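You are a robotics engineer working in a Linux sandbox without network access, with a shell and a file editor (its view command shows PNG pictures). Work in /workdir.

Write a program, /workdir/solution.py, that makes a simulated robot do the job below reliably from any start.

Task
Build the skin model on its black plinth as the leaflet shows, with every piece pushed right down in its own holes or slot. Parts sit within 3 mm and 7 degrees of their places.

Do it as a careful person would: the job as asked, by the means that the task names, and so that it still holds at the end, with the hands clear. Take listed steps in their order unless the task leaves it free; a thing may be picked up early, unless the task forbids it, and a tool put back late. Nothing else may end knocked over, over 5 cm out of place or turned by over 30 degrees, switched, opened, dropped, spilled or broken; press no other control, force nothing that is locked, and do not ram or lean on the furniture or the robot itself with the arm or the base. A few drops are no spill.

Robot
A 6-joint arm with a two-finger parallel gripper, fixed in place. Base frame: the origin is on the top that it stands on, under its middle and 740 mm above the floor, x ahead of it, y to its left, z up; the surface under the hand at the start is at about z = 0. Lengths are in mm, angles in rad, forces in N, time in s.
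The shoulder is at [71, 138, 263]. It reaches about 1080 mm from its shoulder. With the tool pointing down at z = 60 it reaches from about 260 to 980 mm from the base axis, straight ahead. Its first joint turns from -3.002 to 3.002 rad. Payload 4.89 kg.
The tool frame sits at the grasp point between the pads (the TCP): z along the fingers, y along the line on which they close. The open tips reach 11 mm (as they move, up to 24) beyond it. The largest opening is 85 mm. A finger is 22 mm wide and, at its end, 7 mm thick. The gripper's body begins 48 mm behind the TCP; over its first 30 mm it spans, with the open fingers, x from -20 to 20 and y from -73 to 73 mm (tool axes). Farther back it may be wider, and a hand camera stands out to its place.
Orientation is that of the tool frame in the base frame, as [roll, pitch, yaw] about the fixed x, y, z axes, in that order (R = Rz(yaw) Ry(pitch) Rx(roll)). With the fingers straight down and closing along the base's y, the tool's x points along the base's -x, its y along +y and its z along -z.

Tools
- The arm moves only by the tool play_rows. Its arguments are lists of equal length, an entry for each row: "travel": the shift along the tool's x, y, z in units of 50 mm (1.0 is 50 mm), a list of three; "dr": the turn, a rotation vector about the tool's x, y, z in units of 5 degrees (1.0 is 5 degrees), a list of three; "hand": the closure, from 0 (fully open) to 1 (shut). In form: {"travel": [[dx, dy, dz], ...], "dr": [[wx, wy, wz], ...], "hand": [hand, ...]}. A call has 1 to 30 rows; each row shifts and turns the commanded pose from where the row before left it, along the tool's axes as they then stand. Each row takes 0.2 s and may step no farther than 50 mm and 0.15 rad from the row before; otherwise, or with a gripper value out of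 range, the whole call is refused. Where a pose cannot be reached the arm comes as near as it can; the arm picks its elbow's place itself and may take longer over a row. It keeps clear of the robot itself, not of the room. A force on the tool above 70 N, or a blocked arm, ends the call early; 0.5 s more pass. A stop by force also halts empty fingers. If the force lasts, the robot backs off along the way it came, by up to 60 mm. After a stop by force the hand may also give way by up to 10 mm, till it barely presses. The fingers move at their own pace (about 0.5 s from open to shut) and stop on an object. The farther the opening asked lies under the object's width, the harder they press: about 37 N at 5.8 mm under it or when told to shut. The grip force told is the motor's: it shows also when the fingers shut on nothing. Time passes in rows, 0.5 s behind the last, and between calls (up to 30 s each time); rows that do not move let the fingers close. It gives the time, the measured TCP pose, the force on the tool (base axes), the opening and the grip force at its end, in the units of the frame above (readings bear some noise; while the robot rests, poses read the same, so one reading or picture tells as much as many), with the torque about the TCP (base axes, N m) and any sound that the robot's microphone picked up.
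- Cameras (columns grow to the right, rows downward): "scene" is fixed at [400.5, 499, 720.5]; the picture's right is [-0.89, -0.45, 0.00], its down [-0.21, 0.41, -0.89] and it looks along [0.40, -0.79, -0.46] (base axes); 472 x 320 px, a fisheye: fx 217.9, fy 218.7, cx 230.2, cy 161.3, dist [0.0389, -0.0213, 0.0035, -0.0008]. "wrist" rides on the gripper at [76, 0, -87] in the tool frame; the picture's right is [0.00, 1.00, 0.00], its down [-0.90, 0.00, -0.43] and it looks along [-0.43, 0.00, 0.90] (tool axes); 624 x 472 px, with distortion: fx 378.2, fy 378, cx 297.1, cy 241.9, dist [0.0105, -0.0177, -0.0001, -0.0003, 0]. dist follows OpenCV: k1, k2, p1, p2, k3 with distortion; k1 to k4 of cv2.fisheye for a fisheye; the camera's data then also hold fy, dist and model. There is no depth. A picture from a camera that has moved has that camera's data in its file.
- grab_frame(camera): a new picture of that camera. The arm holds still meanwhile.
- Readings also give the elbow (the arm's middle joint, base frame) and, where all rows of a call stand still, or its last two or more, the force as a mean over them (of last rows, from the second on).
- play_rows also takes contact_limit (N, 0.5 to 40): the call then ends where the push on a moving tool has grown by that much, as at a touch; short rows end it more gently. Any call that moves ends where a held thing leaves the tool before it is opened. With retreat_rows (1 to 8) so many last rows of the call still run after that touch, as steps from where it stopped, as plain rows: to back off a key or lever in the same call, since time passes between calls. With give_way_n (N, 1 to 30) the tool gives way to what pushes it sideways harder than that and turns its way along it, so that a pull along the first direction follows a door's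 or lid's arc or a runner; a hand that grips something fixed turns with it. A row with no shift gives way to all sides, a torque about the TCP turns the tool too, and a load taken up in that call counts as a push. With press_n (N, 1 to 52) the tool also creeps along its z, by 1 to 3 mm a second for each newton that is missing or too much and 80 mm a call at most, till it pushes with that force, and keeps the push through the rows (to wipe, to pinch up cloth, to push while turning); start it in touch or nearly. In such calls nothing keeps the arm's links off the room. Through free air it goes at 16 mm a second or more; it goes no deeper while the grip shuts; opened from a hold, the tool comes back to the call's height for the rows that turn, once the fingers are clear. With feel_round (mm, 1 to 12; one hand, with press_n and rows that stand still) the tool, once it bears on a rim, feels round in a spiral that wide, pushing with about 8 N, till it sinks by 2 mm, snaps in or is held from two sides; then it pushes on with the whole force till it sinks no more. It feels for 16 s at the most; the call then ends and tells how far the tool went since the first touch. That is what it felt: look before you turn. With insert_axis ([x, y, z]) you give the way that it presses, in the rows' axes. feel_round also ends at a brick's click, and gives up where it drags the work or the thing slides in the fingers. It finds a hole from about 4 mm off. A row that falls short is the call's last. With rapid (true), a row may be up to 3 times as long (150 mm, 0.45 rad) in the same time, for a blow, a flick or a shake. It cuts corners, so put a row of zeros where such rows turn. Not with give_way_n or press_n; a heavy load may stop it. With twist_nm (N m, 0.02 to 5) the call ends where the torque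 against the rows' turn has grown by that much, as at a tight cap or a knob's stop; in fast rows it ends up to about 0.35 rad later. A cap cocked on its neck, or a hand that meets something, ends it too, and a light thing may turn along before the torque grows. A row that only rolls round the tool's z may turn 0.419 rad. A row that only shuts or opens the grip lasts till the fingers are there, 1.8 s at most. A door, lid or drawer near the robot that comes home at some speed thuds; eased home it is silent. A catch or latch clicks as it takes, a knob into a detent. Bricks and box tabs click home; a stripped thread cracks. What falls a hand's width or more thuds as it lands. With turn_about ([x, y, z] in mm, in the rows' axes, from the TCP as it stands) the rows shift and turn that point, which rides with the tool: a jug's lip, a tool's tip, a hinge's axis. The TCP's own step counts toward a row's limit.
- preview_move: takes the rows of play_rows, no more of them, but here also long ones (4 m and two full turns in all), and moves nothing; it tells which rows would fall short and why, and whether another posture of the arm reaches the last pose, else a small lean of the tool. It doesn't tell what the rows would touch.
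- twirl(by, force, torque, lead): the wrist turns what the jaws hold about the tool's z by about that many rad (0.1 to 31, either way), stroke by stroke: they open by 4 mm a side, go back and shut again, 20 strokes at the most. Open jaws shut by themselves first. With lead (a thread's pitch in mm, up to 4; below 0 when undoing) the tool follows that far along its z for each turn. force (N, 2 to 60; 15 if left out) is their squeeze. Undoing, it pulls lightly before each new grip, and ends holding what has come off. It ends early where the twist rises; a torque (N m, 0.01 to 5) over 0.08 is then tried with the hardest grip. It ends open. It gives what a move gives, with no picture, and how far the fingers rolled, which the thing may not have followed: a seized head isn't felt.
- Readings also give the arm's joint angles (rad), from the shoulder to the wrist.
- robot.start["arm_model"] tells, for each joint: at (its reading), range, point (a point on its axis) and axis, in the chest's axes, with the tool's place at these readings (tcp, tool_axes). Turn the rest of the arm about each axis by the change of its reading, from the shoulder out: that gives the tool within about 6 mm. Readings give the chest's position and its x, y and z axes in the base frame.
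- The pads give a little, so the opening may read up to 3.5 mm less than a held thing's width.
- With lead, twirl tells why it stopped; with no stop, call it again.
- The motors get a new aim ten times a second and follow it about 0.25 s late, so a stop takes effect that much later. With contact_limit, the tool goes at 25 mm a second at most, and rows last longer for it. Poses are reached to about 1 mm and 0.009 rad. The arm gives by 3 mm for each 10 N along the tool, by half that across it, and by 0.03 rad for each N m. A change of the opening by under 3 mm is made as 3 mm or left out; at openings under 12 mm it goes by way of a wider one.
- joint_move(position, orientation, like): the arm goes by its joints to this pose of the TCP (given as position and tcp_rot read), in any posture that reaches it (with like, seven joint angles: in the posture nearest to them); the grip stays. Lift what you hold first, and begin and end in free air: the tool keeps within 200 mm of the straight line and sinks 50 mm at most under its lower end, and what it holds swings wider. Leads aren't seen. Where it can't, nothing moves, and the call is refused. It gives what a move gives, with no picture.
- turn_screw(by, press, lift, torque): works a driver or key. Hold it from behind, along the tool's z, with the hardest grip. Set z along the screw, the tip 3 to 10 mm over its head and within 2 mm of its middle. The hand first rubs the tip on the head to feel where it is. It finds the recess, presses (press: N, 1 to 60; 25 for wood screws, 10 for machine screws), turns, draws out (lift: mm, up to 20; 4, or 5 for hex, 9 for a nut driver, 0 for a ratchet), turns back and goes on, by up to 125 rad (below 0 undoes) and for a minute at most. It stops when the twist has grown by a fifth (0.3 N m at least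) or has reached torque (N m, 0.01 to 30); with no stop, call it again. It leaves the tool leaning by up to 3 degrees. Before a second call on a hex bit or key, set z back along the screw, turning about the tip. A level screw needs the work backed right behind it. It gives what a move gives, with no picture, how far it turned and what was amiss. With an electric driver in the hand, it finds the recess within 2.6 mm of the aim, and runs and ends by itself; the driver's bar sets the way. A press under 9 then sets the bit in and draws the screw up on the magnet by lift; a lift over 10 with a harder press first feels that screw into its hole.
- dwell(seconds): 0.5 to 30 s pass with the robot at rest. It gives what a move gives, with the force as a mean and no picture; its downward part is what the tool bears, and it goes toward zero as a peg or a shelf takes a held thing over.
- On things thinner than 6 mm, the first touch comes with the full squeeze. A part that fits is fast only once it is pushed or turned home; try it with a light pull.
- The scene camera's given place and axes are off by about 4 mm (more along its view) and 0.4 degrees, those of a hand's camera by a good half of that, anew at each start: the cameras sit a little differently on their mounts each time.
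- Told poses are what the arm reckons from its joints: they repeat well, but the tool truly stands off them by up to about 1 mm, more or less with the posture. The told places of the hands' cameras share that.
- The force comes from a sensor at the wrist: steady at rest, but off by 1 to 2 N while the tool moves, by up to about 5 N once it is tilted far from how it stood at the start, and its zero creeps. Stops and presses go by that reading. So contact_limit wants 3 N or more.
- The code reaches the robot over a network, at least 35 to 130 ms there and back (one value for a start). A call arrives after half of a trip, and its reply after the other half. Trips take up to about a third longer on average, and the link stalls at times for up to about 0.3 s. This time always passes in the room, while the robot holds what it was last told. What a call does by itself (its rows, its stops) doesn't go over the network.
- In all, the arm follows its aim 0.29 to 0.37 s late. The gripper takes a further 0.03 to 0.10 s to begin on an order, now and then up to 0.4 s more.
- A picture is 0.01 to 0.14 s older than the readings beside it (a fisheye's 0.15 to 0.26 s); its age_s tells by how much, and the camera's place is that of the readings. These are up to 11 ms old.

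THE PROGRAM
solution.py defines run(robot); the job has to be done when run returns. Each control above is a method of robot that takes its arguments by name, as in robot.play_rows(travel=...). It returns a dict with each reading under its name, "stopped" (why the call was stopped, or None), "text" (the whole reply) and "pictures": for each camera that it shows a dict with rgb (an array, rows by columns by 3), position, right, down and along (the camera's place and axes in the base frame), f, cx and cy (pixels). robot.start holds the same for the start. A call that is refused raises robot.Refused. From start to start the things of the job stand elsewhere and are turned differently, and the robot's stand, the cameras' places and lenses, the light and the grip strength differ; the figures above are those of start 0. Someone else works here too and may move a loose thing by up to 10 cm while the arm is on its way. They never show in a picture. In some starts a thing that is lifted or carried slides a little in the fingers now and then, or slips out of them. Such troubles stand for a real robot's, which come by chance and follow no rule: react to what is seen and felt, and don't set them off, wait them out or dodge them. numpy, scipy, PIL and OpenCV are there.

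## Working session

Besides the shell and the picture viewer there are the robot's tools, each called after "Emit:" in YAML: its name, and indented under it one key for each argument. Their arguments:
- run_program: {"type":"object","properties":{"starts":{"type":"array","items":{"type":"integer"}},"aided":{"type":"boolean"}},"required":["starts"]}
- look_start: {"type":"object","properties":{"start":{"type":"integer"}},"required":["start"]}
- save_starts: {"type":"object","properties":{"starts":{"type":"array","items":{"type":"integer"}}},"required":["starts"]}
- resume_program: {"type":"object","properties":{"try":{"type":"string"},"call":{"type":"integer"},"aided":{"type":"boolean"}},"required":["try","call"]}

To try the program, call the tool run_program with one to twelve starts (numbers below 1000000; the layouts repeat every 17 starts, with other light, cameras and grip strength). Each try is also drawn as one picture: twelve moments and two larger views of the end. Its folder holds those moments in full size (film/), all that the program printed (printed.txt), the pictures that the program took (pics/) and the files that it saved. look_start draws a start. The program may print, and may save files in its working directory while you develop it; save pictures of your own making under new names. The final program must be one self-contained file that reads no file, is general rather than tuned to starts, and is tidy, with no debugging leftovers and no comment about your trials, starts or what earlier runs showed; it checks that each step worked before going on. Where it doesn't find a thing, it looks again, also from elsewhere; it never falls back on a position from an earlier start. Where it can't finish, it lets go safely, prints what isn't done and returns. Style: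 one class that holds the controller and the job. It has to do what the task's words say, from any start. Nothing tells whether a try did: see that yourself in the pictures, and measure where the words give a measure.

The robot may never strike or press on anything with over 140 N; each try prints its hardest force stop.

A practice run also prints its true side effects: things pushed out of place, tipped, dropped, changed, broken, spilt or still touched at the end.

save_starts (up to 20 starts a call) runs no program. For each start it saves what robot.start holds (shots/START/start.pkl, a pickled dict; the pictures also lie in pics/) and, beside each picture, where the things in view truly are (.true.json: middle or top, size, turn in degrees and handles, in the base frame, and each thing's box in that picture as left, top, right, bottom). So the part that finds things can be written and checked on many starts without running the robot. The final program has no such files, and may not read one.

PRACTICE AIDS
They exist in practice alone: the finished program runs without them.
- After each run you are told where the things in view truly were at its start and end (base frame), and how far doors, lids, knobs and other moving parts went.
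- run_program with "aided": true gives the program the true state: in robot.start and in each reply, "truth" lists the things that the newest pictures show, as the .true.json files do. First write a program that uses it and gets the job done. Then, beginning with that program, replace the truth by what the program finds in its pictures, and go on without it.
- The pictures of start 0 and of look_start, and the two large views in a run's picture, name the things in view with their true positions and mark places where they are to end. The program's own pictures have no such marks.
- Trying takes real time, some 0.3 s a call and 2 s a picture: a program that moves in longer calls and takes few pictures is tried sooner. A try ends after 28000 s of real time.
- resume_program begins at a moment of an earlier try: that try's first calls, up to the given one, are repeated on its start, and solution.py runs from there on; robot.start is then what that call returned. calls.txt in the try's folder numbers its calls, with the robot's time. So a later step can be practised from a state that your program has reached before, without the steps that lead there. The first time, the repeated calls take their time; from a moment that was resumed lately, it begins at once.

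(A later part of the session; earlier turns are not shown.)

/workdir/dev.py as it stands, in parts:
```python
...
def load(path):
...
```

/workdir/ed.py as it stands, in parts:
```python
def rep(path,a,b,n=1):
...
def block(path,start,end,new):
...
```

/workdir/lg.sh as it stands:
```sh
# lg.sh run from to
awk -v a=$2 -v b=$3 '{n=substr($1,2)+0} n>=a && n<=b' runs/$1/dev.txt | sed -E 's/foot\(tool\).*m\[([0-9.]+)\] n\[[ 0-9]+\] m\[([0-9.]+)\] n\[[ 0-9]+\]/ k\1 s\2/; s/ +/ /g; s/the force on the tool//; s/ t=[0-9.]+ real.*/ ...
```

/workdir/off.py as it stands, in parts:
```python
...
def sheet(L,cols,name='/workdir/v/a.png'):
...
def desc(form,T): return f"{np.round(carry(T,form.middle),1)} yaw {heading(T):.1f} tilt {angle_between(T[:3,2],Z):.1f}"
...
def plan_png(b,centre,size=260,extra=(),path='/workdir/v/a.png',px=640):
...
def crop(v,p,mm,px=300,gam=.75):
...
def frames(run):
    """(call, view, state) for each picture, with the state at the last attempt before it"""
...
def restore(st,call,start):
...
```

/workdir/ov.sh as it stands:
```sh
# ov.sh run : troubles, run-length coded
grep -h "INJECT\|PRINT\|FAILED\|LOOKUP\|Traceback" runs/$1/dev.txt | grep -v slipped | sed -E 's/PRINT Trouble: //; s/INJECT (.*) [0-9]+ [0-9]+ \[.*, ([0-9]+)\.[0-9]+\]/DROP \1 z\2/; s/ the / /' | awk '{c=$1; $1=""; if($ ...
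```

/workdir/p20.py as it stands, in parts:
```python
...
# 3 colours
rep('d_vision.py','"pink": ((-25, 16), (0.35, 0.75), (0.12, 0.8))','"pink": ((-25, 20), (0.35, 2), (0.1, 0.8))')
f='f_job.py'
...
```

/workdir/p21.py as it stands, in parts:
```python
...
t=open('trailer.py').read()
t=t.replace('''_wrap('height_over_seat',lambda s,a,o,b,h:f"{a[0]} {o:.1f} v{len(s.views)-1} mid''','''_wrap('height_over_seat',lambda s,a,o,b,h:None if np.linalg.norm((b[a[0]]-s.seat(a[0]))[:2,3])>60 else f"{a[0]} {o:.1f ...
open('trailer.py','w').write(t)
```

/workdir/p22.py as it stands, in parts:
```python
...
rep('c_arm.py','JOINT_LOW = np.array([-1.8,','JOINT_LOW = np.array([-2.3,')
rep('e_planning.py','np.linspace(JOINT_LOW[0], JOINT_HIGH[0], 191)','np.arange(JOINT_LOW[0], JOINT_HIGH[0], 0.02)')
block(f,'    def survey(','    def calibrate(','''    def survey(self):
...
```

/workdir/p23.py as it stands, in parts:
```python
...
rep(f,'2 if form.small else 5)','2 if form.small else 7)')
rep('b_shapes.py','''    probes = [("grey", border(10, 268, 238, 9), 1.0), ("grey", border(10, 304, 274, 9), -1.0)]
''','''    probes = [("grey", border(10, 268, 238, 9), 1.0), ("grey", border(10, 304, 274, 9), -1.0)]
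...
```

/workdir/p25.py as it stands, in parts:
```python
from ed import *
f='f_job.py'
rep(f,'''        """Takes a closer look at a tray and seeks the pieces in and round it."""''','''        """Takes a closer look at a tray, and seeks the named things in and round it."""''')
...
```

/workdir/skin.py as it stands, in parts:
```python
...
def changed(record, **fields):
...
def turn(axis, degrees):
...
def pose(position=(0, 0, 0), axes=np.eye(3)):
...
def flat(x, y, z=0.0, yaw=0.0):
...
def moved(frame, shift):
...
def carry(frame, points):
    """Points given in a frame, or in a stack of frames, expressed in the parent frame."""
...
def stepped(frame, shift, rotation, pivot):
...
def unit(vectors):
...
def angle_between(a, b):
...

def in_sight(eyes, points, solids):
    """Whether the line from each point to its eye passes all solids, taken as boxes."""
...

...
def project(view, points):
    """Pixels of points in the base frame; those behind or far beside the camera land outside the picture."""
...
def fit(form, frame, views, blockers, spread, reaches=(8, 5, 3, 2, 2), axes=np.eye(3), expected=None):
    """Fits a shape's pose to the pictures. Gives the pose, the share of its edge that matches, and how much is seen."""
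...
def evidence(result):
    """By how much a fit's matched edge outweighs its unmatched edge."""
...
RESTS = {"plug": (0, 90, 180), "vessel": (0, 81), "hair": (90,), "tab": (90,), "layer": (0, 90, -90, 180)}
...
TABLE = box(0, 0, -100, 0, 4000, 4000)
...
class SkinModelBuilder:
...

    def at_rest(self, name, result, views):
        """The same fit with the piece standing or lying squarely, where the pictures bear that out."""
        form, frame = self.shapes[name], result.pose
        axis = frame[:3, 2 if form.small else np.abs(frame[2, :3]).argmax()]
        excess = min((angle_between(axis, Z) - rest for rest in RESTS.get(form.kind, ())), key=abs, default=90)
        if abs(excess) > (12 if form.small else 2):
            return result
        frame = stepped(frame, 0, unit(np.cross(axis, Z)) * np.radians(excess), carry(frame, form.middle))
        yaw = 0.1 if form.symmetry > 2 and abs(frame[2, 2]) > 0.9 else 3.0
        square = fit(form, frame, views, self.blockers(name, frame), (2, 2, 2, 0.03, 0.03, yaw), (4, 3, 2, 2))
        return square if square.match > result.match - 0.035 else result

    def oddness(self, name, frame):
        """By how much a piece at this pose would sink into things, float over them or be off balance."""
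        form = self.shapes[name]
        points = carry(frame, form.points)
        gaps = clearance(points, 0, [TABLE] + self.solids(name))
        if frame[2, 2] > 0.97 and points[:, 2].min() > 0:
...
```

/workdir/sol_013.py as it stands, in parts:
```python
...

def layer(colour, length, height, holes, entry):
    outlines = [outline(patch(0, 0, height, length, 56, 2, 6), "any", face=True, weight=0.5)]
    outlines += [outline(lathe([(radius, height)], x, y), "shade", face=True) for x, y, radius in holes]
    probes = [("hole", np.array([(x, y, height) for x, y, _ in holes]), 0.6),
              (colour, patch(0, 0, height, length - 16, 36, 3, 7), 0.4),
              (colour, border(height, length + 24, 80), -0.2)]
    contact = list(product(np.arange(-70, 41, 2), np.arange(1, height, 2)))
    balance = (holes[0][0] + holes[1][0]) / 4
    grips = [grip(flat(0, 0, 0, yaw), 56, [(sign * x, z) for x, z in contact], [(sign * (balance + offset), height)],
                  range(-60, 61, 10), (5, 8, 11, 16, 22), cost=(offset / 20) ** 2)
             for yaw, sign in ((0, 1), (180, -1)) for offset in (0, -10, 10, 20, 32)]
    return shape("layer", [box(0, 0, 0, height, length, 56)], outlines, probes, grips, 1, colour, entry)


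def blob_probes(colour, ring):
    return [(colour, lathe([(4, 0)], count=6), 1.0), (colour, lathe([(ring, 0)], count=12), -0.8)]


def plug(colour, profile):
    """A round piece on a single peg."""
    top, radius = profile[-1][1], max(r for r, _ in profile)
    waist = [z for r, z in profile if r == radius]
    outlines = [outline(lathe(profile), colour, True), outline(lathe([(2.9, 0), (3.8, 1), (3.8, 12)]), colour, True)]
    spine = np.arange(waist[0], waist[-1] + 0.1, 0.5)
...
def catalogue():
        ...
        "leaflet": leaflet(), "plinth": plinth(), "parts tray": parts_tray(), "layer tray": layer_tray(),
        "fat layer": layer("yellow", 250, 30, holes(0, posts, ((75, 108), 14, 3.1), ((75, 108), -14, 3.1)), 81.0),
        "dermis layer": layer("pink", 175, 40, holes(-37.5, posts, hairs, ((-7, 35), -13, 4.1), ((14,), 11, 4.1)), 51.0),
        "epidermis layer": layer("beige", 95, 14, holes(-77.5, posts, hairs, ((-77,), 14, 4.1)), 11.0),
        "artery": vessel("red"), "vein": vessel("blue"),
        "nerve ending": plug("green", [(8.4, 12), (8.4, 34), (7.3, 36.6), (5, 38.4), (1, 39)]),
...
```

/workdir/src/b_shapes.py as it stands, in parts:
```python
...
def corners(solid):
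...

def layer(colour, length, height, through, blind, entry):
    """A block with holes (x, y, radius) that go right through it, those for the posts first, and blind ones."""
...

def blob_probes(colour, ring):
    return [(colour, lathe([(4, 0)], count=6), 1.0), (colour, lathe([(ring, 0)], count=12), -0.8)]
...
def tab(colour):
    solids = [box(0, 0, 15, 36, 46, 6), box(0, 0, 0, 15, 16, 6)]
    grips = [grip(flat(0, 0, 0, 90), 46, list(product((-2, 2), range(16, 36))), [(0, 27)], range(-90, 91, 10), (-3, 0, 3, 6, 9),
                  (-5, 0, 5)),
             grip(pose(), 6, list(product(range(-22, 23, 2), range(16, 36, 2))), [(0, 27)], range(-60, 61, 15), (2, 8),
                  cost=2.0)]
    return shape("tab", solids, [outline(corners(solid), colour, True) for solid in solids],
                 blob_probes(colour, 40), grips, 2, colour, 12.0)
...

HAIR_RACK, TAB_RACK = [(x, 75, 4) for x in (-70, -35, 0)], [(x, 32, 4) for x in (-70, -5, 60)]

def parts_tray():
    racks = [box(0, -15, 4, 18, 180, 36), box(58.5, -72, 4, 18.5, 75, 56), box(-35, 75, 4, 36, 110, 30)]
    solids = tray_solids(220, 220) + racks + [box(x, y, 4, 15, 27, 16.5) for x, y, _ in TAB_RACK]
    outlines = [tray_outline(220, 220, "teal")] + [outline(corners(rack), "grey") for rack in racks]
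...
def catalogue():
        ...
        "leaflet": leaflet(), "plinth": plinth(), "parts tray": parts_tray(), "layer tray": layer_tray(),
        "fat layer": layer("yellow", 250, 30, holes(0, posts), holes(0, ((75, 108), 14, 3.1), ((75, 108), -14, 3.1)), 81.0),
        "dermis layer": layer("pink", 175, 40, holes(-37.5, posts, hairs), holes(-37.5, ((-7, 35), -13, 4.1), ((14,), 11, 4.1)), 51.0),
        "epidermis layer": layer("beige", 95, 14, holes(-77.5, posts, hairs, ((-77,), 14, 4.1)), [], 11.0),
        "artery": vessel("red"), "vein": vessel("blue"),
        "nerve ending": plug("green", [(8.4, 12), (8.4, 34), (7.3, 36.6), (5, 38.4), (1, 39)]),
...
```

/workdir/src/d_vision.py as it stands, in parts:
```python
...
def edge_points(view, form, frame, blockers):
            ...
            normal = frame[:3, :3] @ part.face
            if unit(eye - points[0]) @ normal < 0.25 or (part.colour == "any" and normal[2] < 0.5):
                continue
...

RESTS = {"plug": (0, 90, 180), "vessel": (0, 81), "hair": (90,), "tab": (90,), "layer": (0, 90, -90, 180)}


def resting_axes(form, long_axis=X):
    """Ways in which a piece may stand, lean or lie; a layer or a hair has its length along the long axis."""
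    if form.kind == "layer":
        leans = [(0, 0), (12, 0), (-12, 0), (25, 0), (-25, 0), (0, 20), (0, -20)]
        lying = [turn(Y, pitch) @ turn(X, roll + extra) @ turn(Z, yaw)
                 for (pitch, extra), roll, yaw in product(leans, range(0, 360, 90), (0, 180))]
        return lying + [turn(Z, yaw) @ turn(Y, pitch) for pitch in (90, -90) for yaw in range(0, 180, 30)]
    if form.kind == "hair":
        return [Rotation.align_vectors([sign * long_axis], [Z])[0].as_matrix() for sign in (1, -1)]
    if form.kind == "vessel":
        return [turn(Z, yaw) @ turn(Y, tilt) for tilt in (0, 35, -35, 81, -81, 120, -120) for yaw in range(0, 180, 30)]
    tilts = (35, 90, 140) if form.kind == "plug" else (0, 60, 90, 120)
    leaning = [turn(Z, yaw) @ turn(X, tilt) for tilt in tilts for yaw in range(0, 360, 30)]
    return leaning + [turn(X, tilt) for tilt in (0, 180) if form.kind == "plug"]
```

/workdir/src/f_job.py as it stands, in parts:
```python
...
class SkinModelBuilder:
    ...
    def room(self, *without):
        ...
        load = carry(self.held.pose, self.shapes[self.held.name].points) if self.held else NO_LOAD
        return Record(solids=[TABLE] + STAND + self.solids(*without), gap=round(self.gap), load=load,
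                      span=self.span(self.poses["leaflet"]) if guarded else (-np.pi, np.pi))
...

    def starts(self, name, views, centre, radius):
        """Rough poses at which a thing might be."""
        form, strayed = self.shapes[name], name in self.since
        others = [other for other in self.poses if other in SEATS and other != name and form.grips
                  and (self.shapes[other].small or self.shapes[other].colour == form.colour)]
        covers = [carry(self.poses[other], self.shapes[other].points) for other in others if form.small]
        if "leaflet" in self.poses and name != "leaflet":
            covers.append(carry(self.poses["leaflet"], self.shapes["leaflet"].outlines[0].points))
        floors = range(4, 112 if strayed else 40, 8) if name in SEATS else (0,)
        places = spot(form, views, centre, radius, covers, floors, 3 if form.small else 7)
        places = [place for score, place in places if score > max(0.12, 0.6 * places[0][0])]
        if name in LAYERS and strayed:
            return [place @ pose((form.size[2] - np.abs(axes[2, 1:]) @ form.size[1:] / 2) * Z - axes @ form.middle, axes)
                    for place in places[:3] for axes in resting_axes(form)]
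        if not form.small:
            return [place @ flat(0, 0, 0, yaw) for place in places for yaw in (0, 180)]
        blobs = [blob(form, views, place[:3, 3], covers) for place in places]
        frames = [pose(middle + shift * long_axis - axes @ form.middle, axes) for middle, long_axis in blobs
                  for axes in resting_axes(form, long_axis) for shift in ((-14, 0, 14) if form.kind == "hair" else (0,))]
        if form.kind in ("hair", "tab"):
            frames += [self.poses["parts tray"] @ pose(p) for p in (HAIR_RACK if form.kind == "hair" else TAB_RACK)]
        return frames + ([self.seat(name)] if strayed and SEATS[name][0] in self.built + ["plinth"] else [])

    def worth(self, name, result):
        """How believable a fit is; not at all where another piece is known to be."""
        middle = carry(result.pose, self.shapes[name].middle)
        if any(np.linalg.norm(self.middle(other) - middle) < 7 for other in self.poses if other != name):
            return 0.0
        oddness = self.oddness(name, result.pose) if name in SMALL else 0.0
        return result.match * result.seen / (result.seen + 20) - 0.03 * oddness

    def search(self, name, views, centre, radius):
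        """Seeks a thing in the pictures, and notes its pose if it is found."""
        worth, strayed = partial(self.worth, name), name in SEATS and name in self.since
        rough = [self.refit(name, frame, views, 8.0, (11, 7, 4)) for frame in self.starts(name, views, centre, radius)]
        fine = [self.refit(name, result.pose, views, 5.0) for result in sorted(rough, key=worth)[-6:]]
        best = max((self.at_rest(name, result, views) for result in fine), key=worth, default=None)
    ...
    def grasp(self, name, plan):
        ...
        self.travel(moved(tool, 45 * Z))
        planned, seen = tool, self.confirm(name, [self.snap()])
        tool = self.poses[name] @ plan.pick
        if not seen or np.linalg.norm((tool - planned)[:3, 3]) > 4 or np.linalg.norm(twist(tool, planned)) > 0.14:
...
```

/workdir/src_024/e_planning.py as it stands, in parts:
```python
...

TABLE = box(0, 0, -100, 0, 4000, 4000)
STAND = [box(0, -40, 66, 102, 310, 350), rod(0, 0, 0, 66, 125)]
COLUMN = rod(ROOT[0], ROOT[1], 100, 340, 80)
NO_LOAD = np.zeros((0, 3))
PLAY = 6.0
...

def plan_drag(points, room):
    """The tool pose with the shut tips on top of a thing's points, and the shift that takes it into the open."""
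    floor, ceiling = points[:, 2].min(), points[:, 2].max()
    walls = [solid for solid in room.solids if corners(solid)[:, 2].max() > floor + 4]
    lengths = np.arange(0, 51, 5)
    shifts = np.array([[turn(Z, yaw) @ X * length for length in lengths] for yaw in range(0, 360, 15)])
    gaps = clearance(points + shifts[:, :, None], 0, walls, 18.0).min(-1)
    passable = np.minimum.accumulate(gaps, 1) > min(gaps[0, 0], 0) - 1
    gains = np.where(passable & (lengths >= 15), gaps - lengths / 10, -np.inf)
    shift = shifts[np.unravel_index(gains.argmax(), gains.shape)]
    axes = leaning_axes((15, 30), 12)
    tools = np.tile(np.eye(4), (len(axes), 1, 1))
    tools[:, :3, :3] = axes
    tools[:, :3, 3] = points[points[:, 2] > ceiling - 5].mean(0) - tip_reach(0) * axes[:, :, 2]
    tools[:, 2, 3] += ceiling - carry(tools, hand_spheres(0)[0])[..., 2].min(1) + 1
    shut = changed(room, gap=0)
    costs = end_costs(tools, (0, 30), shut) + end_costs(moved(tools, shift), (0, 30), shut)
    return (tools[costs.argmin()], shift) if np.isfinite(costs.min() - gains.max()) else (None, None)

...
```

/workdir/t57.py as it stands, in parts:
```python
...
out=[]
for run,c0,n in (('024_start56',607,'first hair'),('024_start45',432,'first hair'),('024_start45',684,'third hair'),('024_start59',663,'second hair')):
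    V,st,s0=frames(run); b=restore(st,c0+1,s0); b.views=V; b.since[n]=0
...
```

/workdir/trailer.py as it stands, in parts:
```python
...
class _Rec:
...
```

View /workdir/v/a.png

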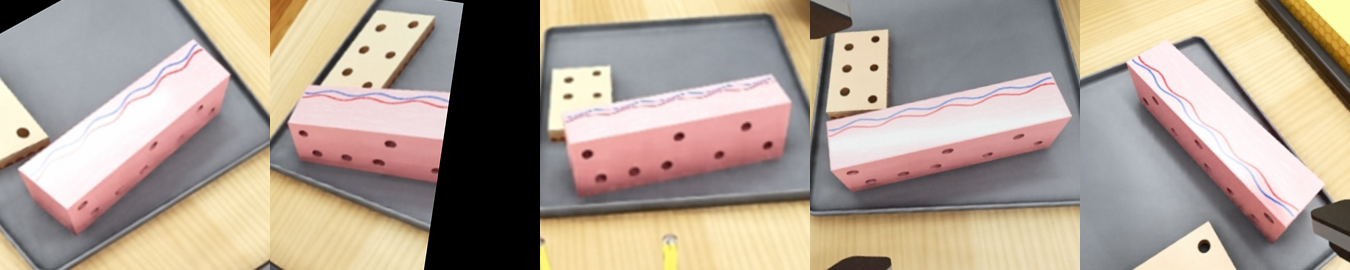

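```bash
cd /workdir && rm -f v/a.png && sh ov.sh 024_start69; cat > t60.py <<'E'
from off import *
V,st,s0=frames('024_start69'); out=[]
for v in V:
    T=[t for t in v.truth if t['name']=='dermis layer' and t['centre'][2]>80]
    if T and np.all(np.abs(project(v,np.array(T[0]['centre']))-v.centre)<.8*v.centre): out.append(crop(v,T[0]['centre'],220,240)[0]); print(v.call,T[0]['centre'],end=' ')
sheet(out[:15],5)
E
python3 t60.py; sh lg.sh 024_start69 132 175 150 | grep -v "settle\|weigh"
```

```text
[78] DROP fat layer z303; [132] DROP dermis layer z186; [303] dermis layer cannot be made out. x4; [953] LOOKUP dermis layer is nowhere to be seen; [953] FAILED dermis layer; [953] stop.; [971] PRINT Not done: dermis layer, epidermis layer, artery, vein, mole, oil gland, nerve ending, sweat gland, first hair, second hair, third hair, epidermis tab, dermis tab, fat tab.
163 [296.0, -166.0, 92.0] 165 [296.0, -166.0, 92.0] 168 [296.0, -166.0, 92.0] 170 [296.0, -166.0, 92.0] 172 [296.0, -166.0, 92.0] 174 [296.0, -166.0, 92.0] 176 [296.0, -166.0, 92.0] 178 [296.0, -166.0, 92.0] 182 [296.0, -166.0, 92.0] 184 [296.0, -166.0, 92.0] 202 [296.0, -166.0, 92.0] 249 [296.0, -166.0, 92.0] 255 [296.0, -166.0, 92.0] 257 [296.0, -166.0, 92.0] 259 [296.0, -166.0, 92.0] 263 [296.0, -166.0, 92.0] 281 [296.0, -166.0, 92.0] 426 [296.0, -166.0, 92.0] 428 [296.0, -166.0, 92.0] 435 [296.0, -166.0, 92.0] 437 [296.0, -166.0, 92.0] 441 [296.0, -166.0, 92.0] 443 [296.0, -166.0, 92.0] 494 [296.0, -166.0, 92.0] 685 [296.0, -166.0, 92.0] 687 [296.0, -166.0, 92.0] 689 [296.0, -166.0, 92.0] 691 [296.0, -166.0, 92.0] 751 [296.0, -166.0, 92.0] 755 [296.0, -166.0, 92.0] 757 [296.0, -166.0, 92.0] 763 [296.0, -166.0, 92.0] 765 [296.0, -166.0, 92.0] 784 [296.0, -166.0, 92.0] 786 [296.0, -166.0, 92.0] 789 [296.0, -166.0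, 92.0] 790 [296.0, -166.0, 92.0] 793 [296.0, -166.0, 92.0] 795 [296.0, -166.0, 92.0] 819 [296.0, -166.0, 92.0] 821 [296.0, -166.0, 92.0] 823 [296.0, -166.0, 92.0] 825 [296.0, -166.0, 92.0] 843 [296.0, -166.0, 92.0] 845 [296.0, -166.0, 92.0] 847 [296.0, -166.0, 92.0] 849 [296.0, -166.0, 92.0] 856 [296.0, -166.0, 92.0] 881 [296.0, -166.0, 92.0] 899 [296.0, -166.0, 92.0] 921 [296.0, -166.0, 92.0] 925 [296.0, -166.0, 92.0] 929 [296.0, -166.0, 92.0] 943 [296.0, -166.0, 92.0] 949 [296.0, -166.0, 92.0] 951 [296.0, -166.0, 92.0] 953 [296.0, -166.0, 92.0] 957 [296.0, -166.0, 92.0] [132] INJECT dermis layer 13 18 [549.1, -46.2, 186.4]
[132] PRINT Trouble: the dermis layer slipped out of the fingers.
[139] search dermis layer True [ 374.6 -126.9 32.1] yaw -38.4 tilt 90.0 best 0.57 (4s)
[143] confirm dermis layer True v44 [ 374.9 -127.2 32.5] yaw -38.4 tilt 90.0 d[0.42 0.4 0.01] r[ 0. 0. -0.] m[0.56 0.67 0.52 0.6 ] n[140 100 140 140] 
[146] confirm dermis layer True v45 [ 375.5 -127.6 32.5] yaw -38.4 tilt 90.0 d[0.73 0.03 0.01] r[ 0. -0.01 0. ] m[0.82 0.67 0.56 0.52] n[ 57 100 140 1
[149] lower left 0.1 F [-0.6 1.8 0.4] 
[150] grasp dermis layer gap 40.0 lean 50 cost 5.8 tool [-18.9 28.7 20. ] yaw 130.0 tilt 90.0 (11s)
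[156] check_hold dermis layer ERR [ -0.4 -0.9 -16.4] tilt 90/90 -> ERR [ -0.4 -0.9 -16.4] tilt 90/90 v46 gap 40.0 k 0.00 s 0.00 
[159] lower left -0.2 F [-1.4 0.7 -4.4] 
[161] release dermis layer d[ 55.02 284.45 40.89] r[ 38.23 -83.9 37.78] 
[165] confirm dermis layer False v48 [ 296.5 -159.8 88.2] yaw 88.7 tilt 90.0 d[ 0. -0. -0.] r[ 0. -0. -0.] m[0.96 0.24] n[ 90 183] 
[172] search dermis layer False best 0.39 (4s)
```

View /workdir/v/a.png

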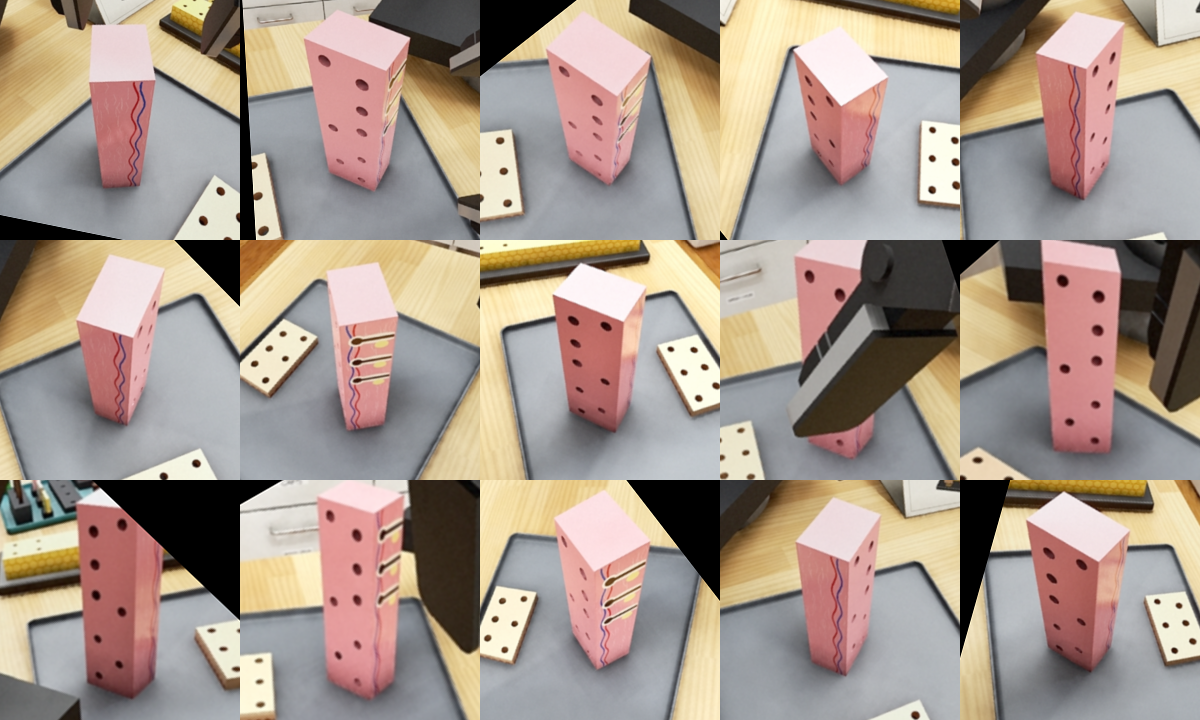

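```bash
cd /workdir && python3 t36.py > o36_before.txt 2>&1; tail -15 o36_before.txt; python3 - <<'E'
from ed import *
block('b_shapes.py','def layer(colour','def blob_probes','''def layer(colour, length, height, holes, entry):
    """A block with holes (x, y, radius) through it, those for the posts first."""
    body = box(0, 0, 0, height, length, 56)
    points = skin(body, 40.0)
    outlines = [outline(points[points @ face > (points @ face).max() - 0.1], "any", face=face, weight=0.5)
                for face in (X, -X, Y, -Y, Z, -Z)]
    outlines += [outline(lathe([(radius, z)], x, y), "shade", face=face)
                 for x, y, radius in holes for z, face in ((height, Z), (0, -Z))]
    probes = [("hole", np.array([(x, y, height) for x, y, _ in holes]), 0.6),
              (colour, patch(0, 0, height, length - 16, 36, 3, 7), 0.4),
              (colour, border(height, length + 24, 80), -0.2)]
    balance, grips = (holes[0][0] + holes[1][0]) / 4, []
    for (yaw, sign), roll in product(((0, 1), (180, -1)), (0, 90, 180, 270)):
        width, depth = (height, 56) if roll % 180 else (56, height)
        frame = body.frame @ pose(axes=turn(X, roll) @ turn(Z, yaw))
        contact = list(product(sign * np.arange(-70, 41, 2), np.arange(1, depth, 2) - depth / 2))
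        for offset in (0, 20) if roll else (0, -10, 10, 20, 32):
            grips.append(grip(frame, width, contact, [(sign * (balance + offset), depth / 2)], range(-60, 61, 10),
                              (9, 12, 16, 22), cost=(offset / 20) ** 2))
    return shape("layer", [body], outlines, probes, grips, 1, colour, entry)


''')
block('b_shapes.py','''        "fat layer": layer(''','''        "artery":''','''        "fat layer": layer("yellow", 250, 30, holes(0, posts, ((75, 108), 14, 3.1), ((75, 108), -14, 3.1)), 81.0),
        "dermis layer": layer("pink", 175, 40, holes(-37.5, posts, hairs, ((-7, 35), -13, 4.1), ((14,), 11, 4.1)), 51.0),
        "epidermis layer": layer("beige", 95, 14, holes(-77.5, posts, hairs, ((-77,), 14, 4.1)), 11.0),
''')
block('b_shapes.py','''    grips = [grip(flat(0, 0, 0, 90), 46''','''    return shape("tab"''','''    grips = [grip(flat(0, 0, 0, 90), 46, list(product((-2, 2), range(16, 36))), [(0, 27)], range(-90, 91, 10),
                  np.arange(-4.5, 9.1, 1.5), (-5, 0, 5)),
             grip(pose(), 6, list(product(range(-22, 23, 2), range(16, 36, 2))), [(0, 27)], range(-60, 61, 15), (2, 8),
                  cost=2.0)]
''')
rep('d_vision.py','unit(eye - points[0]) @ normal < 0.25','unit(eye - points.mean(0)) @ normal < 0.25')
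block('d_vision.py','RESTS = {',None,'''RESTS = {"plug": (0, 90, 180), "vessel": (0, 81), "hair": (90,), "tab": (90,), "layer": (0, 90, -90, 180)}
ON_END = [turn(Z, yaw) @ turn(Y, pitch) for pitch in (90, -90) for yaw in range(0, 360, 30)]


def resting_axes(form, long_axis=X):
    """Ways in which a piece may stand, lean or lie; a layer lies along x, a hair along the long axis."""
    if form.kind == "layer":
        leans = [(0, 0), (12, 0), (-12, 0), (25, 0), (-25, 0), (0, 20), (0, -20)]
        return [turn(Y, pitch) @ turn(X, roll + extra) @ turn(Z, yaw)
                for (pitch, extra), roll, yaw in product(leans, range(0, 360, 90), (0, 180))]
    if form.kind == "hair":
        return [Rotation.align_vectors([sign * long_axis], [Z])[0].as_matrix() for sign in (1, -1)]
    if form.kind == "vessel":
        return [turn(Z, yaw) @ turn(Y, tilt) for tilt in (0, 35, -35, 81, -81, 120, -120) for yaw in range(0, 180, 30)]
    tilts = (35, 90, 140) if form.kind == "plug" else (0, 60, 90, 120)
    leaning = [turn(Z, yaw) @ turn(X, tilt) for tilt in tilts for yaw in range(0, 360, 30)]
    return leaning + [turn(X, tilt) for tilt in (0, 180) if form.kind == "plug"]
''')
block('f_job.py','    def starts(self','    def search(self','''    def starts(self, name, views, centre, radius):
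        """Rough poses at which a thing might be."""
        form, strayed = self.shapes[name], name in self.since
        others = [other for other in self.poses if other in SEATS and other != name and form.small
                  and (self.shapes[other].small or self.shapes[other].colour == form.colour)]
        covers = [carry(self.poses[other], self.shapes[other].points) for other in others]
        if "leaflet" in self.poses and name != "leaflet":
            covers.append(carry(self.poses["leaflet"], self.shapes["leaflet"].outlines[0].points))
        floors = range(4, 112 if strayed else 40, 8) if name in SEATS else (0,)
        places = spot(form, views, centre, radius, covers, floors, 3 if form.small else 7)
        places = [place for score, place in places if score > max(0.12, 0.6 * places[0][0])]
        if form.small:
            shifts = (-14, 0, 14) if form.kind == "hair" else (0,)
            blobs = [blob(form, views, place[:3, 3], covers) for place in places]
            frames = [pose(middle + shift * long_axis - axes @ form.middle, axes) for middle, long_axis in blobs
                      for axes, shift in product(resting_axes(form, long_axis), shifts)]
            frames += [self.poses["parts tray"] @ pose(place) for place in RACKS.get(form.kind, ())]
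        elif name in LAYERS and strayed:
            frames = [place @ pose((form.size[2] - np.abs(axes[2, 1:]) @ form.size[1:] / 2) * Z - axes @ form.middle, axes)
                      for place, axes in product(places[:3], resting_axes(form))]
            middles = [(*blob(form, views, place[:3, 3], covers)[0][:2], form.size[0] / 2 + 2) for place in places[:1]]
            frames += [pose(middle - axes @ form.middle, axes) for middle, axes in product(middles, ON_END)]
        else:
            frames = [place @ flat(0, 0, 0, yaw) for place, yaw in product(places, (0, 180))]
        return frames + ([self.seat(name)] if strayed and name in SEATS and SEATS[name][0] in self.poses else [])

    def worth(self, name, result):
        """How believable a fit is; not at all where another piece of its size is known to be."""
        peers = [other for other in (SMALL if name in SMALL else LAYERS) if other != name and other in self.poses]
        taken = [solid for other in peers for solid in solids_at(self.shapes[other], self.poses[other])]
        if name in SEATS and clearance(carry(result.pose, self.shapes[name].middle), 0, taken) < 0:
            return 0.0
        oddness = self.oddness(name, result.pose) if name in SMALL else 0.0
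        return result.match * result.seen / (result.seen + 20) - 0.03 * oddness

''')
rep('b_shapes.py','''HAIR_RACK, TAB_RACK = [(x, 75, 4) for x in (-70, -35, 0)], [(x, 32, 4) for x in (-70, -5, 60)]''',
'''RACKS = {"hair": [(x, 75, 4) for x in (-70, -35, 0)], "tab": [(x, 32, 4) for x in (-70, -5, 60)]}''')
rep('b_shapes.py','in TAB_RACK]','in RACKS["tab"]]')
rep('f_job.py','''        planned, seen = tool, self.confirm(name, [self.snap()])
''','''        planned, view = tool, self.snap()
        hidden = len(edge_points(view, self.shapes[name], self.poses[name], self.solids(name))[0]) < 15
        seen = hidden or self.confirm(name, [view])
''')
E
sh mkdev.sh; python3 t36.py > o36_after.txt 2>&1; tail -15 o36_after.txt
```

```text
6 312 nerve ending [-0.1 -0.1 -2.8] -> = tilt 0->0/0 k0.87 n29 s0.94 n29
8 164 vein [-0.5 -0.2  2.5] -> [-0.8  0.2 -0.4] tilt 0->2/2 k0.37 n80 s1.00 n65
8 171 vein [-1.4  0.5  3.4] -> [ 2.5 -4.8 -4.7] tilt 12->24/4 k0.31 n80 s0.98 n67
8 187 vein [-1.4  0.9  7.3] -> [ 1.8 -3.4 -4.3] tilt 12->22/4 k0.33 n79 s0.98 n69
22 380 second hair [ 0.1  0.1 -0.2] -> = tilt 0->0/0 k0.49 n23 s0.52 n24
22 411 third hair [-0.7  0.1 -2.3] -> [ 1.6 -0.8  1.5] tilt 0->4/0 k0.30 n23 s0.76 n23
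24 174 artery [-0.9  0.7 -1.9] -> = tilt 0->0/7 k0.77 n79 s0.98 n77
24 305 oil gland [ 0.  -0.1 -0.8] -> = tilt 0->0/0 k0.43 n32 s0.44 n31
24 433 second hair [-1.3  1.3 -1.9] -> = tilt 1->1/3 k0.67 n37 s0.69 n38
26 396 first hair [ 0.2  0.2 -0.4] -> [-1.5 -0.1  2.3] tilt 0->3/3 k0.46 n39 s0.79 n40
[[354.6099853515625, 0.4000000059604645, 0.699999988079071], [6.0, 0.8199999928474426, 0.15000000596046448], [4.380000114440918, 0.8600000143051147, 0.2199999988079071], [6.050000190734863, 0.8700000047683716, 0.20999999344348907], [3.690000057220459, 0.7900000214576721, 0.20999999344348907], [9.050000190734863, 0.9100000262260437, 0.20000000298023224], [16.579999923706055, 0.9800000190734863, 0.20000000298023224], [34.849998474121094, 0.46000000834465027, 0.8600000143051147]]
27 646 artery [-0.9  3.3 -1.2] -> [ 0.7 -1.3  0.9] tilt 4->33/36 k0.98 n37 s0.96 n88
27 660 artery [-0.1  2.8 -2.2] -> [ 1.1 -1.6 -0. ] tilt 4->35/37 k0.98 n37 s0.96 n89
27 673 artery [-0.5  3.6 -2.4] -> [ 1.  -1.  -1.1] tilt 4->36/38 k0.93 n37 s0.96 n93
27 686 artery [ 0.4 -5.  -3. ] -> [ 0.9 -0.5 -0.5] tilt 4->37/41 k0.98 n37 s0.94 n95
1700 skin.py
6 312 nerve ending [-0.1 -0.1 -2.8] -> = tilt 0->0/0 k0.87 n29 s0.94 n29
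8 164 vein [-0.5 -0.2  2.5] -> [-0.8  0.2 -0.4] tilt 0->2/2 k0.37 n80 s1.00 n65
8 171 vein [-1.4  0.5  3.4] -> [ 2.5 -4.8 -4.7] tilt 12->24/4 k0.31 n80 s0.98 n67
8 187 vein [-1.4  0.9  7.3] -> [ 1.8 -3.4 -4.3] tilt 12->22/4 k0.33 n79 s0.98 n69
22 380 second hair [ 0.1  0.1 -0.2] -> = tilt 0->0/0 k0.49 n23 s0.52 n24
22 411 third hair [-0.7  0.1 -2.3] -> [ 1.6 -0.8  1.5] tilt 0->4/0 k0.30 n23 s0.76 n23
24 174 artery [-0.9  0.7 -1.9] -> = tilt 0->0/7 k0.77 n79 s0.98 n77
24 305 oil gland [ 0.  -0.1 -0.8] -> = tilt 0->0/0 k0.43 n32 s0.44 n31
24 433 second hair [-1.3  1.3 -1.9] -> = tilt 1->1/3 k0.67 n37 s0.69 n38
26 396 first hair [ 0.2  0.2 -0.4] -> [-1.5 -0.1  2.3] tilt 0->3/3 k0.46 n39 s0.79 n40
[[354.6099853515625, 0.4000000059604645, 0.699999988079071], [6.0, 0.8199999928474426, 0.15000000596046448], [4.380000114440918, 0.8600000143051147, 0.2199999988079071], [6.050000190734863, 0.8700000047683716, 0.20999999344348907], [3.690000057220459, 0.7900000214576721, 0.20999999344348907], [9.050000190734863, 0.9100000262260437, 0.20000000298023224], [16.579999923706055, 0.9800000190734863, 0.20000000298023224], [34.849998474121094, 0.46000000834465027, 0.8600000143051147]]
27 646 artery [-0.9  3.3 -1.2] -> [ 0.7 -1.3  0.9] tilt 4->33/36 k0.98 n37 s0.96 n88
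27 660 artery [-0.1  2.8 -2.2] -> [ 1.1 -1.6 -0. ] tilt 4->35/37 k0.98 n37 s0.96 n89
27 673 artery [-0.5  3.6 -2.4] -> [ 1.  -1.  -1.1] tilt 4->36/38 k0.93 n37 s0.96 n93
27 686 artery [ 0.4 -5.  -3. ] -> [ 0.9 -0.5 -0.5] tilt 4->37/41 k0.98 n37 s0.94 n95
```

```bash
cd /workdir && diff o36_before.txt o36_after.txt | cut -c1-170; cat t36.py | head -30; head -12 o36_after.txt | cut -c1-150
```

```text
9c9
< 16 75 dermis layer [1.1 0.2 4.4] -> [ 0.4 -0.6  0.4] tilt 0->5/6 k0.17 n248 s0.69 n247
---
> 16 75 dermis layer [1.1 0.2 4.4] -> [ 0.4 -0.6  0.4] tilt 0->5/6 k0.17 n250 s0.69 n246
11c11
< 4 76 dermis layer [-0.  -0.   2.7] -> = tilt 0->0/3 k0.65 n230 s0.67 n232
---
> 4 76 dermis layer [-0.  -0.   2.7] -> = tilt 0->0/3 k0.65 n230 s0.67 n233
from off import *
import sys,skin
cases=pickle.load(open('holds.pkl','rb')); b=stater('018_start1'); F=[]; f0=skin.fit
def f1(*a,**k): F.append(f0(*a,**k)); return F[-1]
skin.fit=f1
for run,c,n,held,v,t in cases:
    b.held=Record(name=n,pose=held.copy()); form=b.shapes[n]; F.clear(); b.check_hold(v,len(sys.argv)>1); k,s=F[0],max(F[1:],key=evidence)
    e0,e1=[carry(v.tool@h,form.middle)-t['centre'] for h in (held,b.held.pose)]; t0,t1=[angle_between((v.tool@h)[:3,2],Z) for h in (held,b.held.pose)]; tt=t['tilt']
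    if np.linalg.norm(e0-e1)>.01 or np.linalg.norm(e0)>2.6 or abs(t0-tt)>6 or k.match<.5: print(run,c,n,np.round(e0,1),'->',np.round(e1,1) if np.linalg.norm(e0-e1)>.01 else '=',f"tilt {t0:.0f}->{t1:.0f}/{tt} k{k.match:.2f} n{k.seen:.0f} s{s.match:.2f} n{s.seen:.0f}")
    if (run,c) in (('26',529),('4',443)):
        print(np.round(sample(cv2.cvtColor(smooth(v),cv2.COLOR_RGB2HSV),project(v,carry(v.tool@held,[(x,y,z) for y in (-3,3) for x,z in ((15,30),(15,17),(0,3),(15,10))]))[None])[0],2).tolist())
    v.maps.clear()
11 226 oil gland [ 0.  -0.7  0.1] -> = tilt 0->0/0 k0.42 n39 s0.48 n38
11 327 second hair [-0.2 -0.3 -0.5] -> = tilt 0->0/0 k0.26 n23 s0.56 n25
11 403 dermis tab [-0.1  1.7 -0.4] -> [-0.3  0.6 -4.6] tilt 7->8/7 k0.19 n70 s0.96 n71
12 257 oil gland [0.3 0.5 0.4] -> = tilt 0->0/0 k0.50 n27 s0.63 n36
13 438 epidermis tab [ 0.1 -0.2  3.5] -> [-0.2 -0.1  1.2] tilt 1->2/1 k0.53 n77 s0.96 n77
14 374 epidermis tab [0.5 0.5 4.5] -> [ 0.2  0.7 -0.4] tilt 0->1/1 k0.22 n81 s0.92 n83
15 142 artery [-0.2 -7.  -0.7] -> [-0.3  0.3  1.3] tilt 0->36/39 k0.29 n71 s0.95 n100
15 167 artery [-0.3 -5.5 -4.2] -> = tilt 0->0/82 k0.84 n73 s1.00 n66
16 75 dermis layer [1.1 0.2 4.4] -> [ 0.4 -0.6  0.4] tilt 0->5/6 k0.17 n250 s0.69 n246
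16 132 artery [ 2.1 -0.2  0.2] -> = tilt 0->0/7 k0.83 n79 s0.99 n75
4 76 dermis layer [-0.  -0.   2.7] -> = tilt 0->0/3 k0.65 n230 s0.67 n233
[[5.389999866485596, 0.8199999928474426, 0.18000000715255737], [11.319999694824219, 0.8999999761581421, 0.20999999344348907], [14.880000114440918, 0.9
```

```bash
cd /workdir && python3 - <<'E'
from ed import *
block('f_job.py','    def at_rest(self','    def oddness(self','''    def at_rest(self, name, result, views):
        """The same fit with the piece standing or lying squarely, where the pictures bear that out."""
        form, frame = self.shapes[name], result.pose
        axis = frame[:3, {"tab": 1, "layer": np.abs(frame[2, :3]).argmax()}.get(form.kind, 2)]
        rests = (0, 180) if form.kind == "tab" else RESTS.get(form.kind, ())
        excess = min((angle_between(axis, Z) - rest for rest in rests), key=abs, default=90)
        if abs(excess) > (15 if form.small else 2):
            return result
        frame = stepped(frame, 0, unit(np.cross(axis, Z)) * np.radians(excess), carry(frame, form.middle))
        drop = height_over_floor(carry(frame, form.points), [TABLE] + self.solids(name))
        on_floor = form.kind in ("tab", "hair") and abs(drop) < 6
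        yaw = 0.1 if form.symmetry > 2 and abs(frame[2, 2]) > 0.9 else 3.0
        square = fit(form, moved(frame, -drop * on_floor * Z), views, self.blockers(name, frame),
                     (2, 2, 0.1 if on_floor else 2, 0.03, 0.03, yaw), (6, 4, 3, 2, 2))
        return square if square.match > result.match - (0.1 if on_floor else 0.035) else result

''')
rep('b_shapes.py','''def in_sight(''','''def height_over_floor(points, solids):
    """How high the lowest of some points is over the solids right under their middle."""
    middle = points.mean(0)
    column = middle - np.arange(0, middle[2] + 1, 0.25)[:, None] * Z
    return points[:, 2].min() - column[np.argmax(clearance(column, 0, solids) <= 0), 2]


def in_sight(''')
E
sh mkdev.sh; cat > t61.py <<'E'
from off import *
import skin
for run,n,calls in (('024_start56','fat tab',(937,959,981,1003,1027,1049,1094,1101,1125)),('024_start59','dermis tab',(791,813,824,836,848,859,870,881,892))):
    V,st,s0=frames(run)
    for c in calls:
        b=restore(st,c+12,s0); form=b.shapes[n]; vs=[v for v in V if v.call<=c][-2:]
        t=[t for t in vs[-1].truth if t['name']==n.replace(' ',' name ')][0]
        best=None
        for yaw in range(0,360,20):
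            axes=turn(Z,yaw)@turn(X,t['tilt'])
            r=b.refit(n,b.refit(n,pose(np.array(t['centre'])-axes@form.middle,axes),vs,8.,(11,7,4)).pose,vs)
            if best is None or evidence(r)>evidence(best): best=r
        F=[]; f0=skin.fit
        def f1(*a,**k): F.append(f0(*a,**k)); return F[-1]
        skin.fit=f1; q=b.at_rest(n,best,vs); skin.fit=f0
        print(c,t['centre'],t['tilt'],'| free',desc(form,best.pose),round(best.match,2),'| sq',F and (desc(form,F[0].pose),round(float(F[0].match),2)),q is not best)
E
python3 t61.py
```

```text
1711 skin.py
937 [340.0, -403.0, 27.0] 111 | free [ 339.8 -403.    26.7] yaw 71.1 tilt 104.2 0.75 | sq ('[ 340.3 -402.6   26.4] yaw 70.9 tilt 90.0', 0.59) False
959 [342.0, -405.0, 21.0] 90 | free [ 341.1 -405.    21.1] yaw 73.5 tilt 82.0 0.81 | sq ('[ 340.9 -405.3   20.2] yaw 72.4 tilt 90.0', 0.68) False
981 [340.0, -362.0, 12.0] 76 | free [ 340.4 -361.9   11.4] yaw 64.6 tilt 75.8 0.92 | sq [] False
1003 [417.0, -721.0, 7.0] 90 | free [ 417.9 -720.9    9.6] yaw -42.9 tilt 100.9 0.78 | sq ('[ 418.2 -720.8    5.9] yaw -43.4 tilt 90.0', 0.75) True
1027 [417.0, -721.0, 7.0] 90 | free [ 416.5 -722.6    6.7] yaw 136.7 tilt 80.6 0.83 | sq ('[ 417.  -722.1    5.9] yaw 136.1 tilt 90.0', 0.84) True
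1049 [417.0, -721.0, 7.0] 90 | free [ 416.7 -721.7    6.9] yaw 136.5 tilt 80.8 0.8 | sq ('[ 417.2 -721.2    6. ] yaw 136.0 tilt 90.0', 0.82) True
1094 [409.0, -718.0, 7.0] 90 | free [ 408.8 -718.7    8.4] yaw 140.4 tilt 88.8 0.72 | sq ('[ 409.3 -718.5    5.7] yaw 141.9 tilt 90.0', 0.65) True
1101 [409.0, -718.0, 7.0] 90 | free [ 408.5 -719.1    6.6] yaw 141.1 tilt 83.4 0.83 | sq ('[ 409.  -718.4    5.9] yaw 141.6 tilt 90.0', 0.8) True
1125 [417.0, -722.0, 7.0] 90 | free [ 416.2 -722.7    6.6] yaw 137.1 tilt 80.8 0.81 | sq ('[ 416.7 -722.1    5.8] yaw 136.7 tilt 90.0', 0.81) True
791 [597.0, 138.0, 3.0] 90 | free [595.9 138.5   4.5] yaw -97.0 tilt 101.9 0.79 | sq ('[596.5 138.5   2.8] yaw -96.6 tilt 90.0', 0.9) True
813 [607.0, 136.0, 3.0] 90 | free [607.5 136.1   3.6] yaw -97.0 tilt 83.7 0.77 | sq ('[607.1 135.7   2.8] yaw -97.6 tilt 90.0', 0.93) True
824 [638.0, 104.0, 3.0] 90 | free [637.6 104.5   3.4] yaw -99.1 tilt 90.3 0.8 | sq ('[637.5 104.6   2.9] yaw -97.9 tilt 90.0', 0.91) True
836 [649.0, 94.0, 3.0] 90 | free [648.8  94.2   2.7] yaw -97.2 tilt 90.1 0.9 | sq ('[648.8  94.1   2.9] yaw -97.3 tilt 90.0', 0.89) True
848 [656.0, 81.0, 3.0] 90 | free [656.8  80.8   3.5] yaw -96.5 tilt 79.7 0.82 | sq ('[657.6  80.9   2.7] yaw -97.5 tilt 90.0', 0.82) True
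859 [667.0, 70.0, 3.0] 90 | free [667.2  70.1   3.4] yaw -96.3 tilt 79.3 0.82 | sq ('[667.9  70.1   2.8] yaw -97.3 tilt 90.0', 0.77) True
870 [678.0, 59.0, 3.0] 90 | free [678.2  59.6   3.8] yaw -96.5 tilt 79.7 0.81 | sq ('[678.8  59.7   2.7] yaw -97.4 tilt 90.0', 0.8) True
881 [667.0, 70.0, 3.0] 90 | free [668.   70.3   3.4] yaw -96.4 tilt 79.8 0.82 | sq ('[668.6  70.4   2.8] yaw -97.3 tilt 90.0', 0.79) True
892 [678.0, 59.0, 3.0] 90 | free [678.7  59.2   3.1] yaw -96.4 tilt 79.5 0.82 | sq ('[679.3  59.3   2.8] yaw -97.6 tilt 90.0', 0.78) True
```

```bash
cd /workdir && python3 - <<'E'
from ed import *
rep('b_shapes.py','''range(-60, 61, 15), (2, 8),
                  cost=2.0)]''','''range(-60, 61, 15), (2, 8),
                  cost=2.0),
             grip(pose(18 * Z, turn(X, 90)), 36, list(product(range(-8, 9), (-2, 2))), [(0, 0)], (0, -10, 10),
                  (-1.5, 0, 1.5), cost=6.0)]''')
block('e_planning.py','def plan_drag(','    axes = leaning_axes((15, 30), 12)','''def plan_drag(points, room):
    """The tool pose with the shut tips on top of a thing's points, and the shift that takes it into the open.

    The thing is kept among the others, as only there the table is sure to be under it.
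    """
    floor, ceiling, middle = points[:, 2].min(), points[:, 2].max(), points.mean(0)
    walls = [solid for solid in room.solids if corners(solid)[:, 2].max() > floor + 4]
    spread = np.vstack([corners(solid) for solid in room.solids if solid not in [TABLE] + STAND])
    among = cv2.convexHull(spread[:, :2].astype(np.float32))
    lengths = np.arange(0, 81, 5)
    shifts = np.array([[turn(Z, yaw) @ X * length for length in lengths] for yaw in range(0, 360, 15)])
    inside = np.array([[cv2.pointPolygonTest(among, place[:2].tolist(), True) for place in row] for row in middle + shifts])
    gaps = clearance(points + shifts[:, :, None], 0, walls, 18.0).min(-1)
    headroom = clearance(middle + 70 * Z + shifts, 0, walls, 90.0)
    passable = (np.minimum.accumulate(gaps, 1) > min(gaps[0, 0], 0) - 1) & (inside > min(inside[0, 0], -20) - 1)
    gains = np.where(passable & (lengths >= 15), gaps + headroom / 4 - lengths / 10, -np.inf)
    shift = shifts[np.unravel_index(gains.argmax(), gains.shape)]
''')
rep('e_planning.py','''    spread = np.vstack([corners(solid) for solid in room.solids if solid not in [TABLE] + STAND])
''','''    spread = np.vstack([corners(solid) for solid in room.solids[len(FURNITURE):]])
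''')
rep('e_planning.py','''TABLE = box(0, 0, -100, 0, 4000, 4000)
STAND = [box(0, -40, 66, 102, 310, 350), rod(0, 0, 0, 66, 125)]
''','''TABLE = box(0, 0, -100, 0, 4000, 4000)
STAND = [box(0, -40, 66, 102, 310, 350), rod(0, 0, 0, 66, 125)]
FURNITURE = [TABLE] + STAND
''')
rep('f_job.py','solids=[TABLE] + STAND + self.solids','solids=FURNITURE + self.solids')
E
sh mkdev.sh; cat > t55.py <<'E'
from off import *
for run,n,calls in (('024_start59','dermis tab',(799,820,880)),('024_start56','fat tab',(945,966,999,1023))):
  st=pickle.load(open(f'runs/{run}/states.pkl','rb')); s0=dev.load('runs/'+run)[0][2]
  for c in calls:
    b=restore(st,c,s0); form=b.shapes[n]; T0=b.poses[n]
    T=T0
    if c not in (945,):
        ax=T0[:3,1]*np.sign(T0[2,1]); T=stepped(T0,0,unit(np.cross(ax,Z))*np.radians(angle_between(ax,Z)),carry(T0,form.middle)); T=moved(T,-height_over_floor(carry(T,form.points),[TABLE]+b.solids(n))*Z)
    b.poses[n]=T; t=time.time(); plan,rest=b.plan_move(n)
    print(run,c,desc(form,T),'none' if plan is None else f"{'rest' if rest is not None else 'seat'} {plan.cost:.0f} w{plan.width:.0f} l{angle_between((T@plan.pick)[:3,2],-Z):.0f}",round(time.time()-t),'drag',plan_drag(carry(T,form.points),b.room(n))[1])
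    if rest is not None:
        b.poses[n]=rest; plan,rest=b.plan_move(n); print('   then','none' if plan is None else f"{'rest' if rest is not None else 'seat'} {plan.cost:.0f} w{plan.width:.0f} l{angle_between((b.poses[n]@plan.pick)[:3,2],-Z):.0f}")
E
python3 t55.py
```

```text
1721 skin.py
024_start59 799 [622.4 123.8   2.8] yaw -96.7 tilt 90.0 rest 16 w36 l10 1 drag [ 10.61 -10.61   0.  ]
   then seat 14 w46 l50
024_start59 820 [639.1 104.    2.8] yaw -97.7 tilt 90.0 rest 16 w36 l10 1 drag [ 10.61 -10.61   0.  ]
   then seat 14 w46 l50
024_start59 880 [668.3  70.3   3. ] yaw -97.6 tilt 90.0 rest 15 w36 l10 1 drag [ 10.61 -10.61   0.  ]
   then seat 14 w46 l50
024_start56 945 [ 339.6 -358.1   26.6] yaw 71.1 tilt 106.8 rest 7 w46 l17 2 drag [-17.5   30.31   0.  ]
   then rest 6 w46 l0
024_start56 966 [ 341.9 -355.2    2.8] yaw 72.2 tilt 90.0 rest 14 w36 l10 2 drag [-11.65  43.47   0.  ]
   then rest 6 w46 l0
024_start56 999 [ 416.8 -721.5    5.9] yaw -43.5 tilt 90.0 rest 6 w46 l0 1 drag [15.  0.  0.]
   then rest 6 w46 l0
024_start56 1023 [ 417.  -721.1    5.6] yaw 136.3 tilt 90.0 rest 6 w46 l0 1 drag [15.  0.  0.]
   then rest 6 w46 l0
```

```bash
cd /workdir && rm -f v/a.png; cat > t55.py <<'E'
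from off import *
run,n,c='024_start56','fat tab',999
st=pickle.load(open(f'runs/{run}/states.pkl','rb')); s0=dev.load('runs/'+run)[0][2]
b=restore(st,c,s0); form=b.shapes[n]; g=b.grasps[n]; room=changed(b.room(n),gap=52); W=np.r_[g.widths,g.widths]
G=np.vstack([g.tools,flat(0,0,0,180)@g.tools]); tilt=np.round(np.degrees(np.arctan2(G[:,1,2],-G[:,2,2]))).astype(int)
for d in (0,3,6):
    c=end_costs(moved(b.seat(n)@G,d*Z),(0,6,37),room); print('seat',d,sorted(set(tilt[np.isfinite(c)&(W==46)].tolist())))
for T in b.resting_places(n):
    c=end_costs(T@G,(0,20,60),room); print(desc(form,T),sorted(set(tilt[np.isfinite(c)&(W==46)].tolist())))
print(room.span)
plan_png(b,np.array([300,-400]),1000)
E
python3 t55.py
```

```text
seat 0 [-20, -10, 0, 10]
seat 3 [-20, -10, 0, 10]
seat 6 [-20, -10, 0, 10]
[ 416.5 -721.2    5.9] yaw 91.4 tilt 90.0 [-90, -80, -70, -60, -50]
[ 416.5 -721.2    5.9] yaw 136.4 tilt 90.0 [-90, -80, -70, -60, -50]
[ 416.5 -721.2    5.9] yaw -178.6 tilt 90.0 [-90, -80, -70, -60]
[ 416.5 -721.2    5.9] yaw -133.6 tilt 90.0 [-90, -80, -70]
[ 416.5 -721.2    5.9] yaw -88.6 tilt 90.0 [-90, -80, -70]
[ 416.5 -721.2    5.9] yaw -43.6 tilt 90.0 [-90, -80, -70, -60, -50]
[ 416.5 -721.2    5.9] yaw 1.4 tilt 90.0 [-90, -80, -70]
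[ 416.5 -721.2    5.9] yaw 46.4 tilt 90.0 [-90, -80, -70]
(np.float64(-3.141592653589793), np.float64(3.141592653589793))
```

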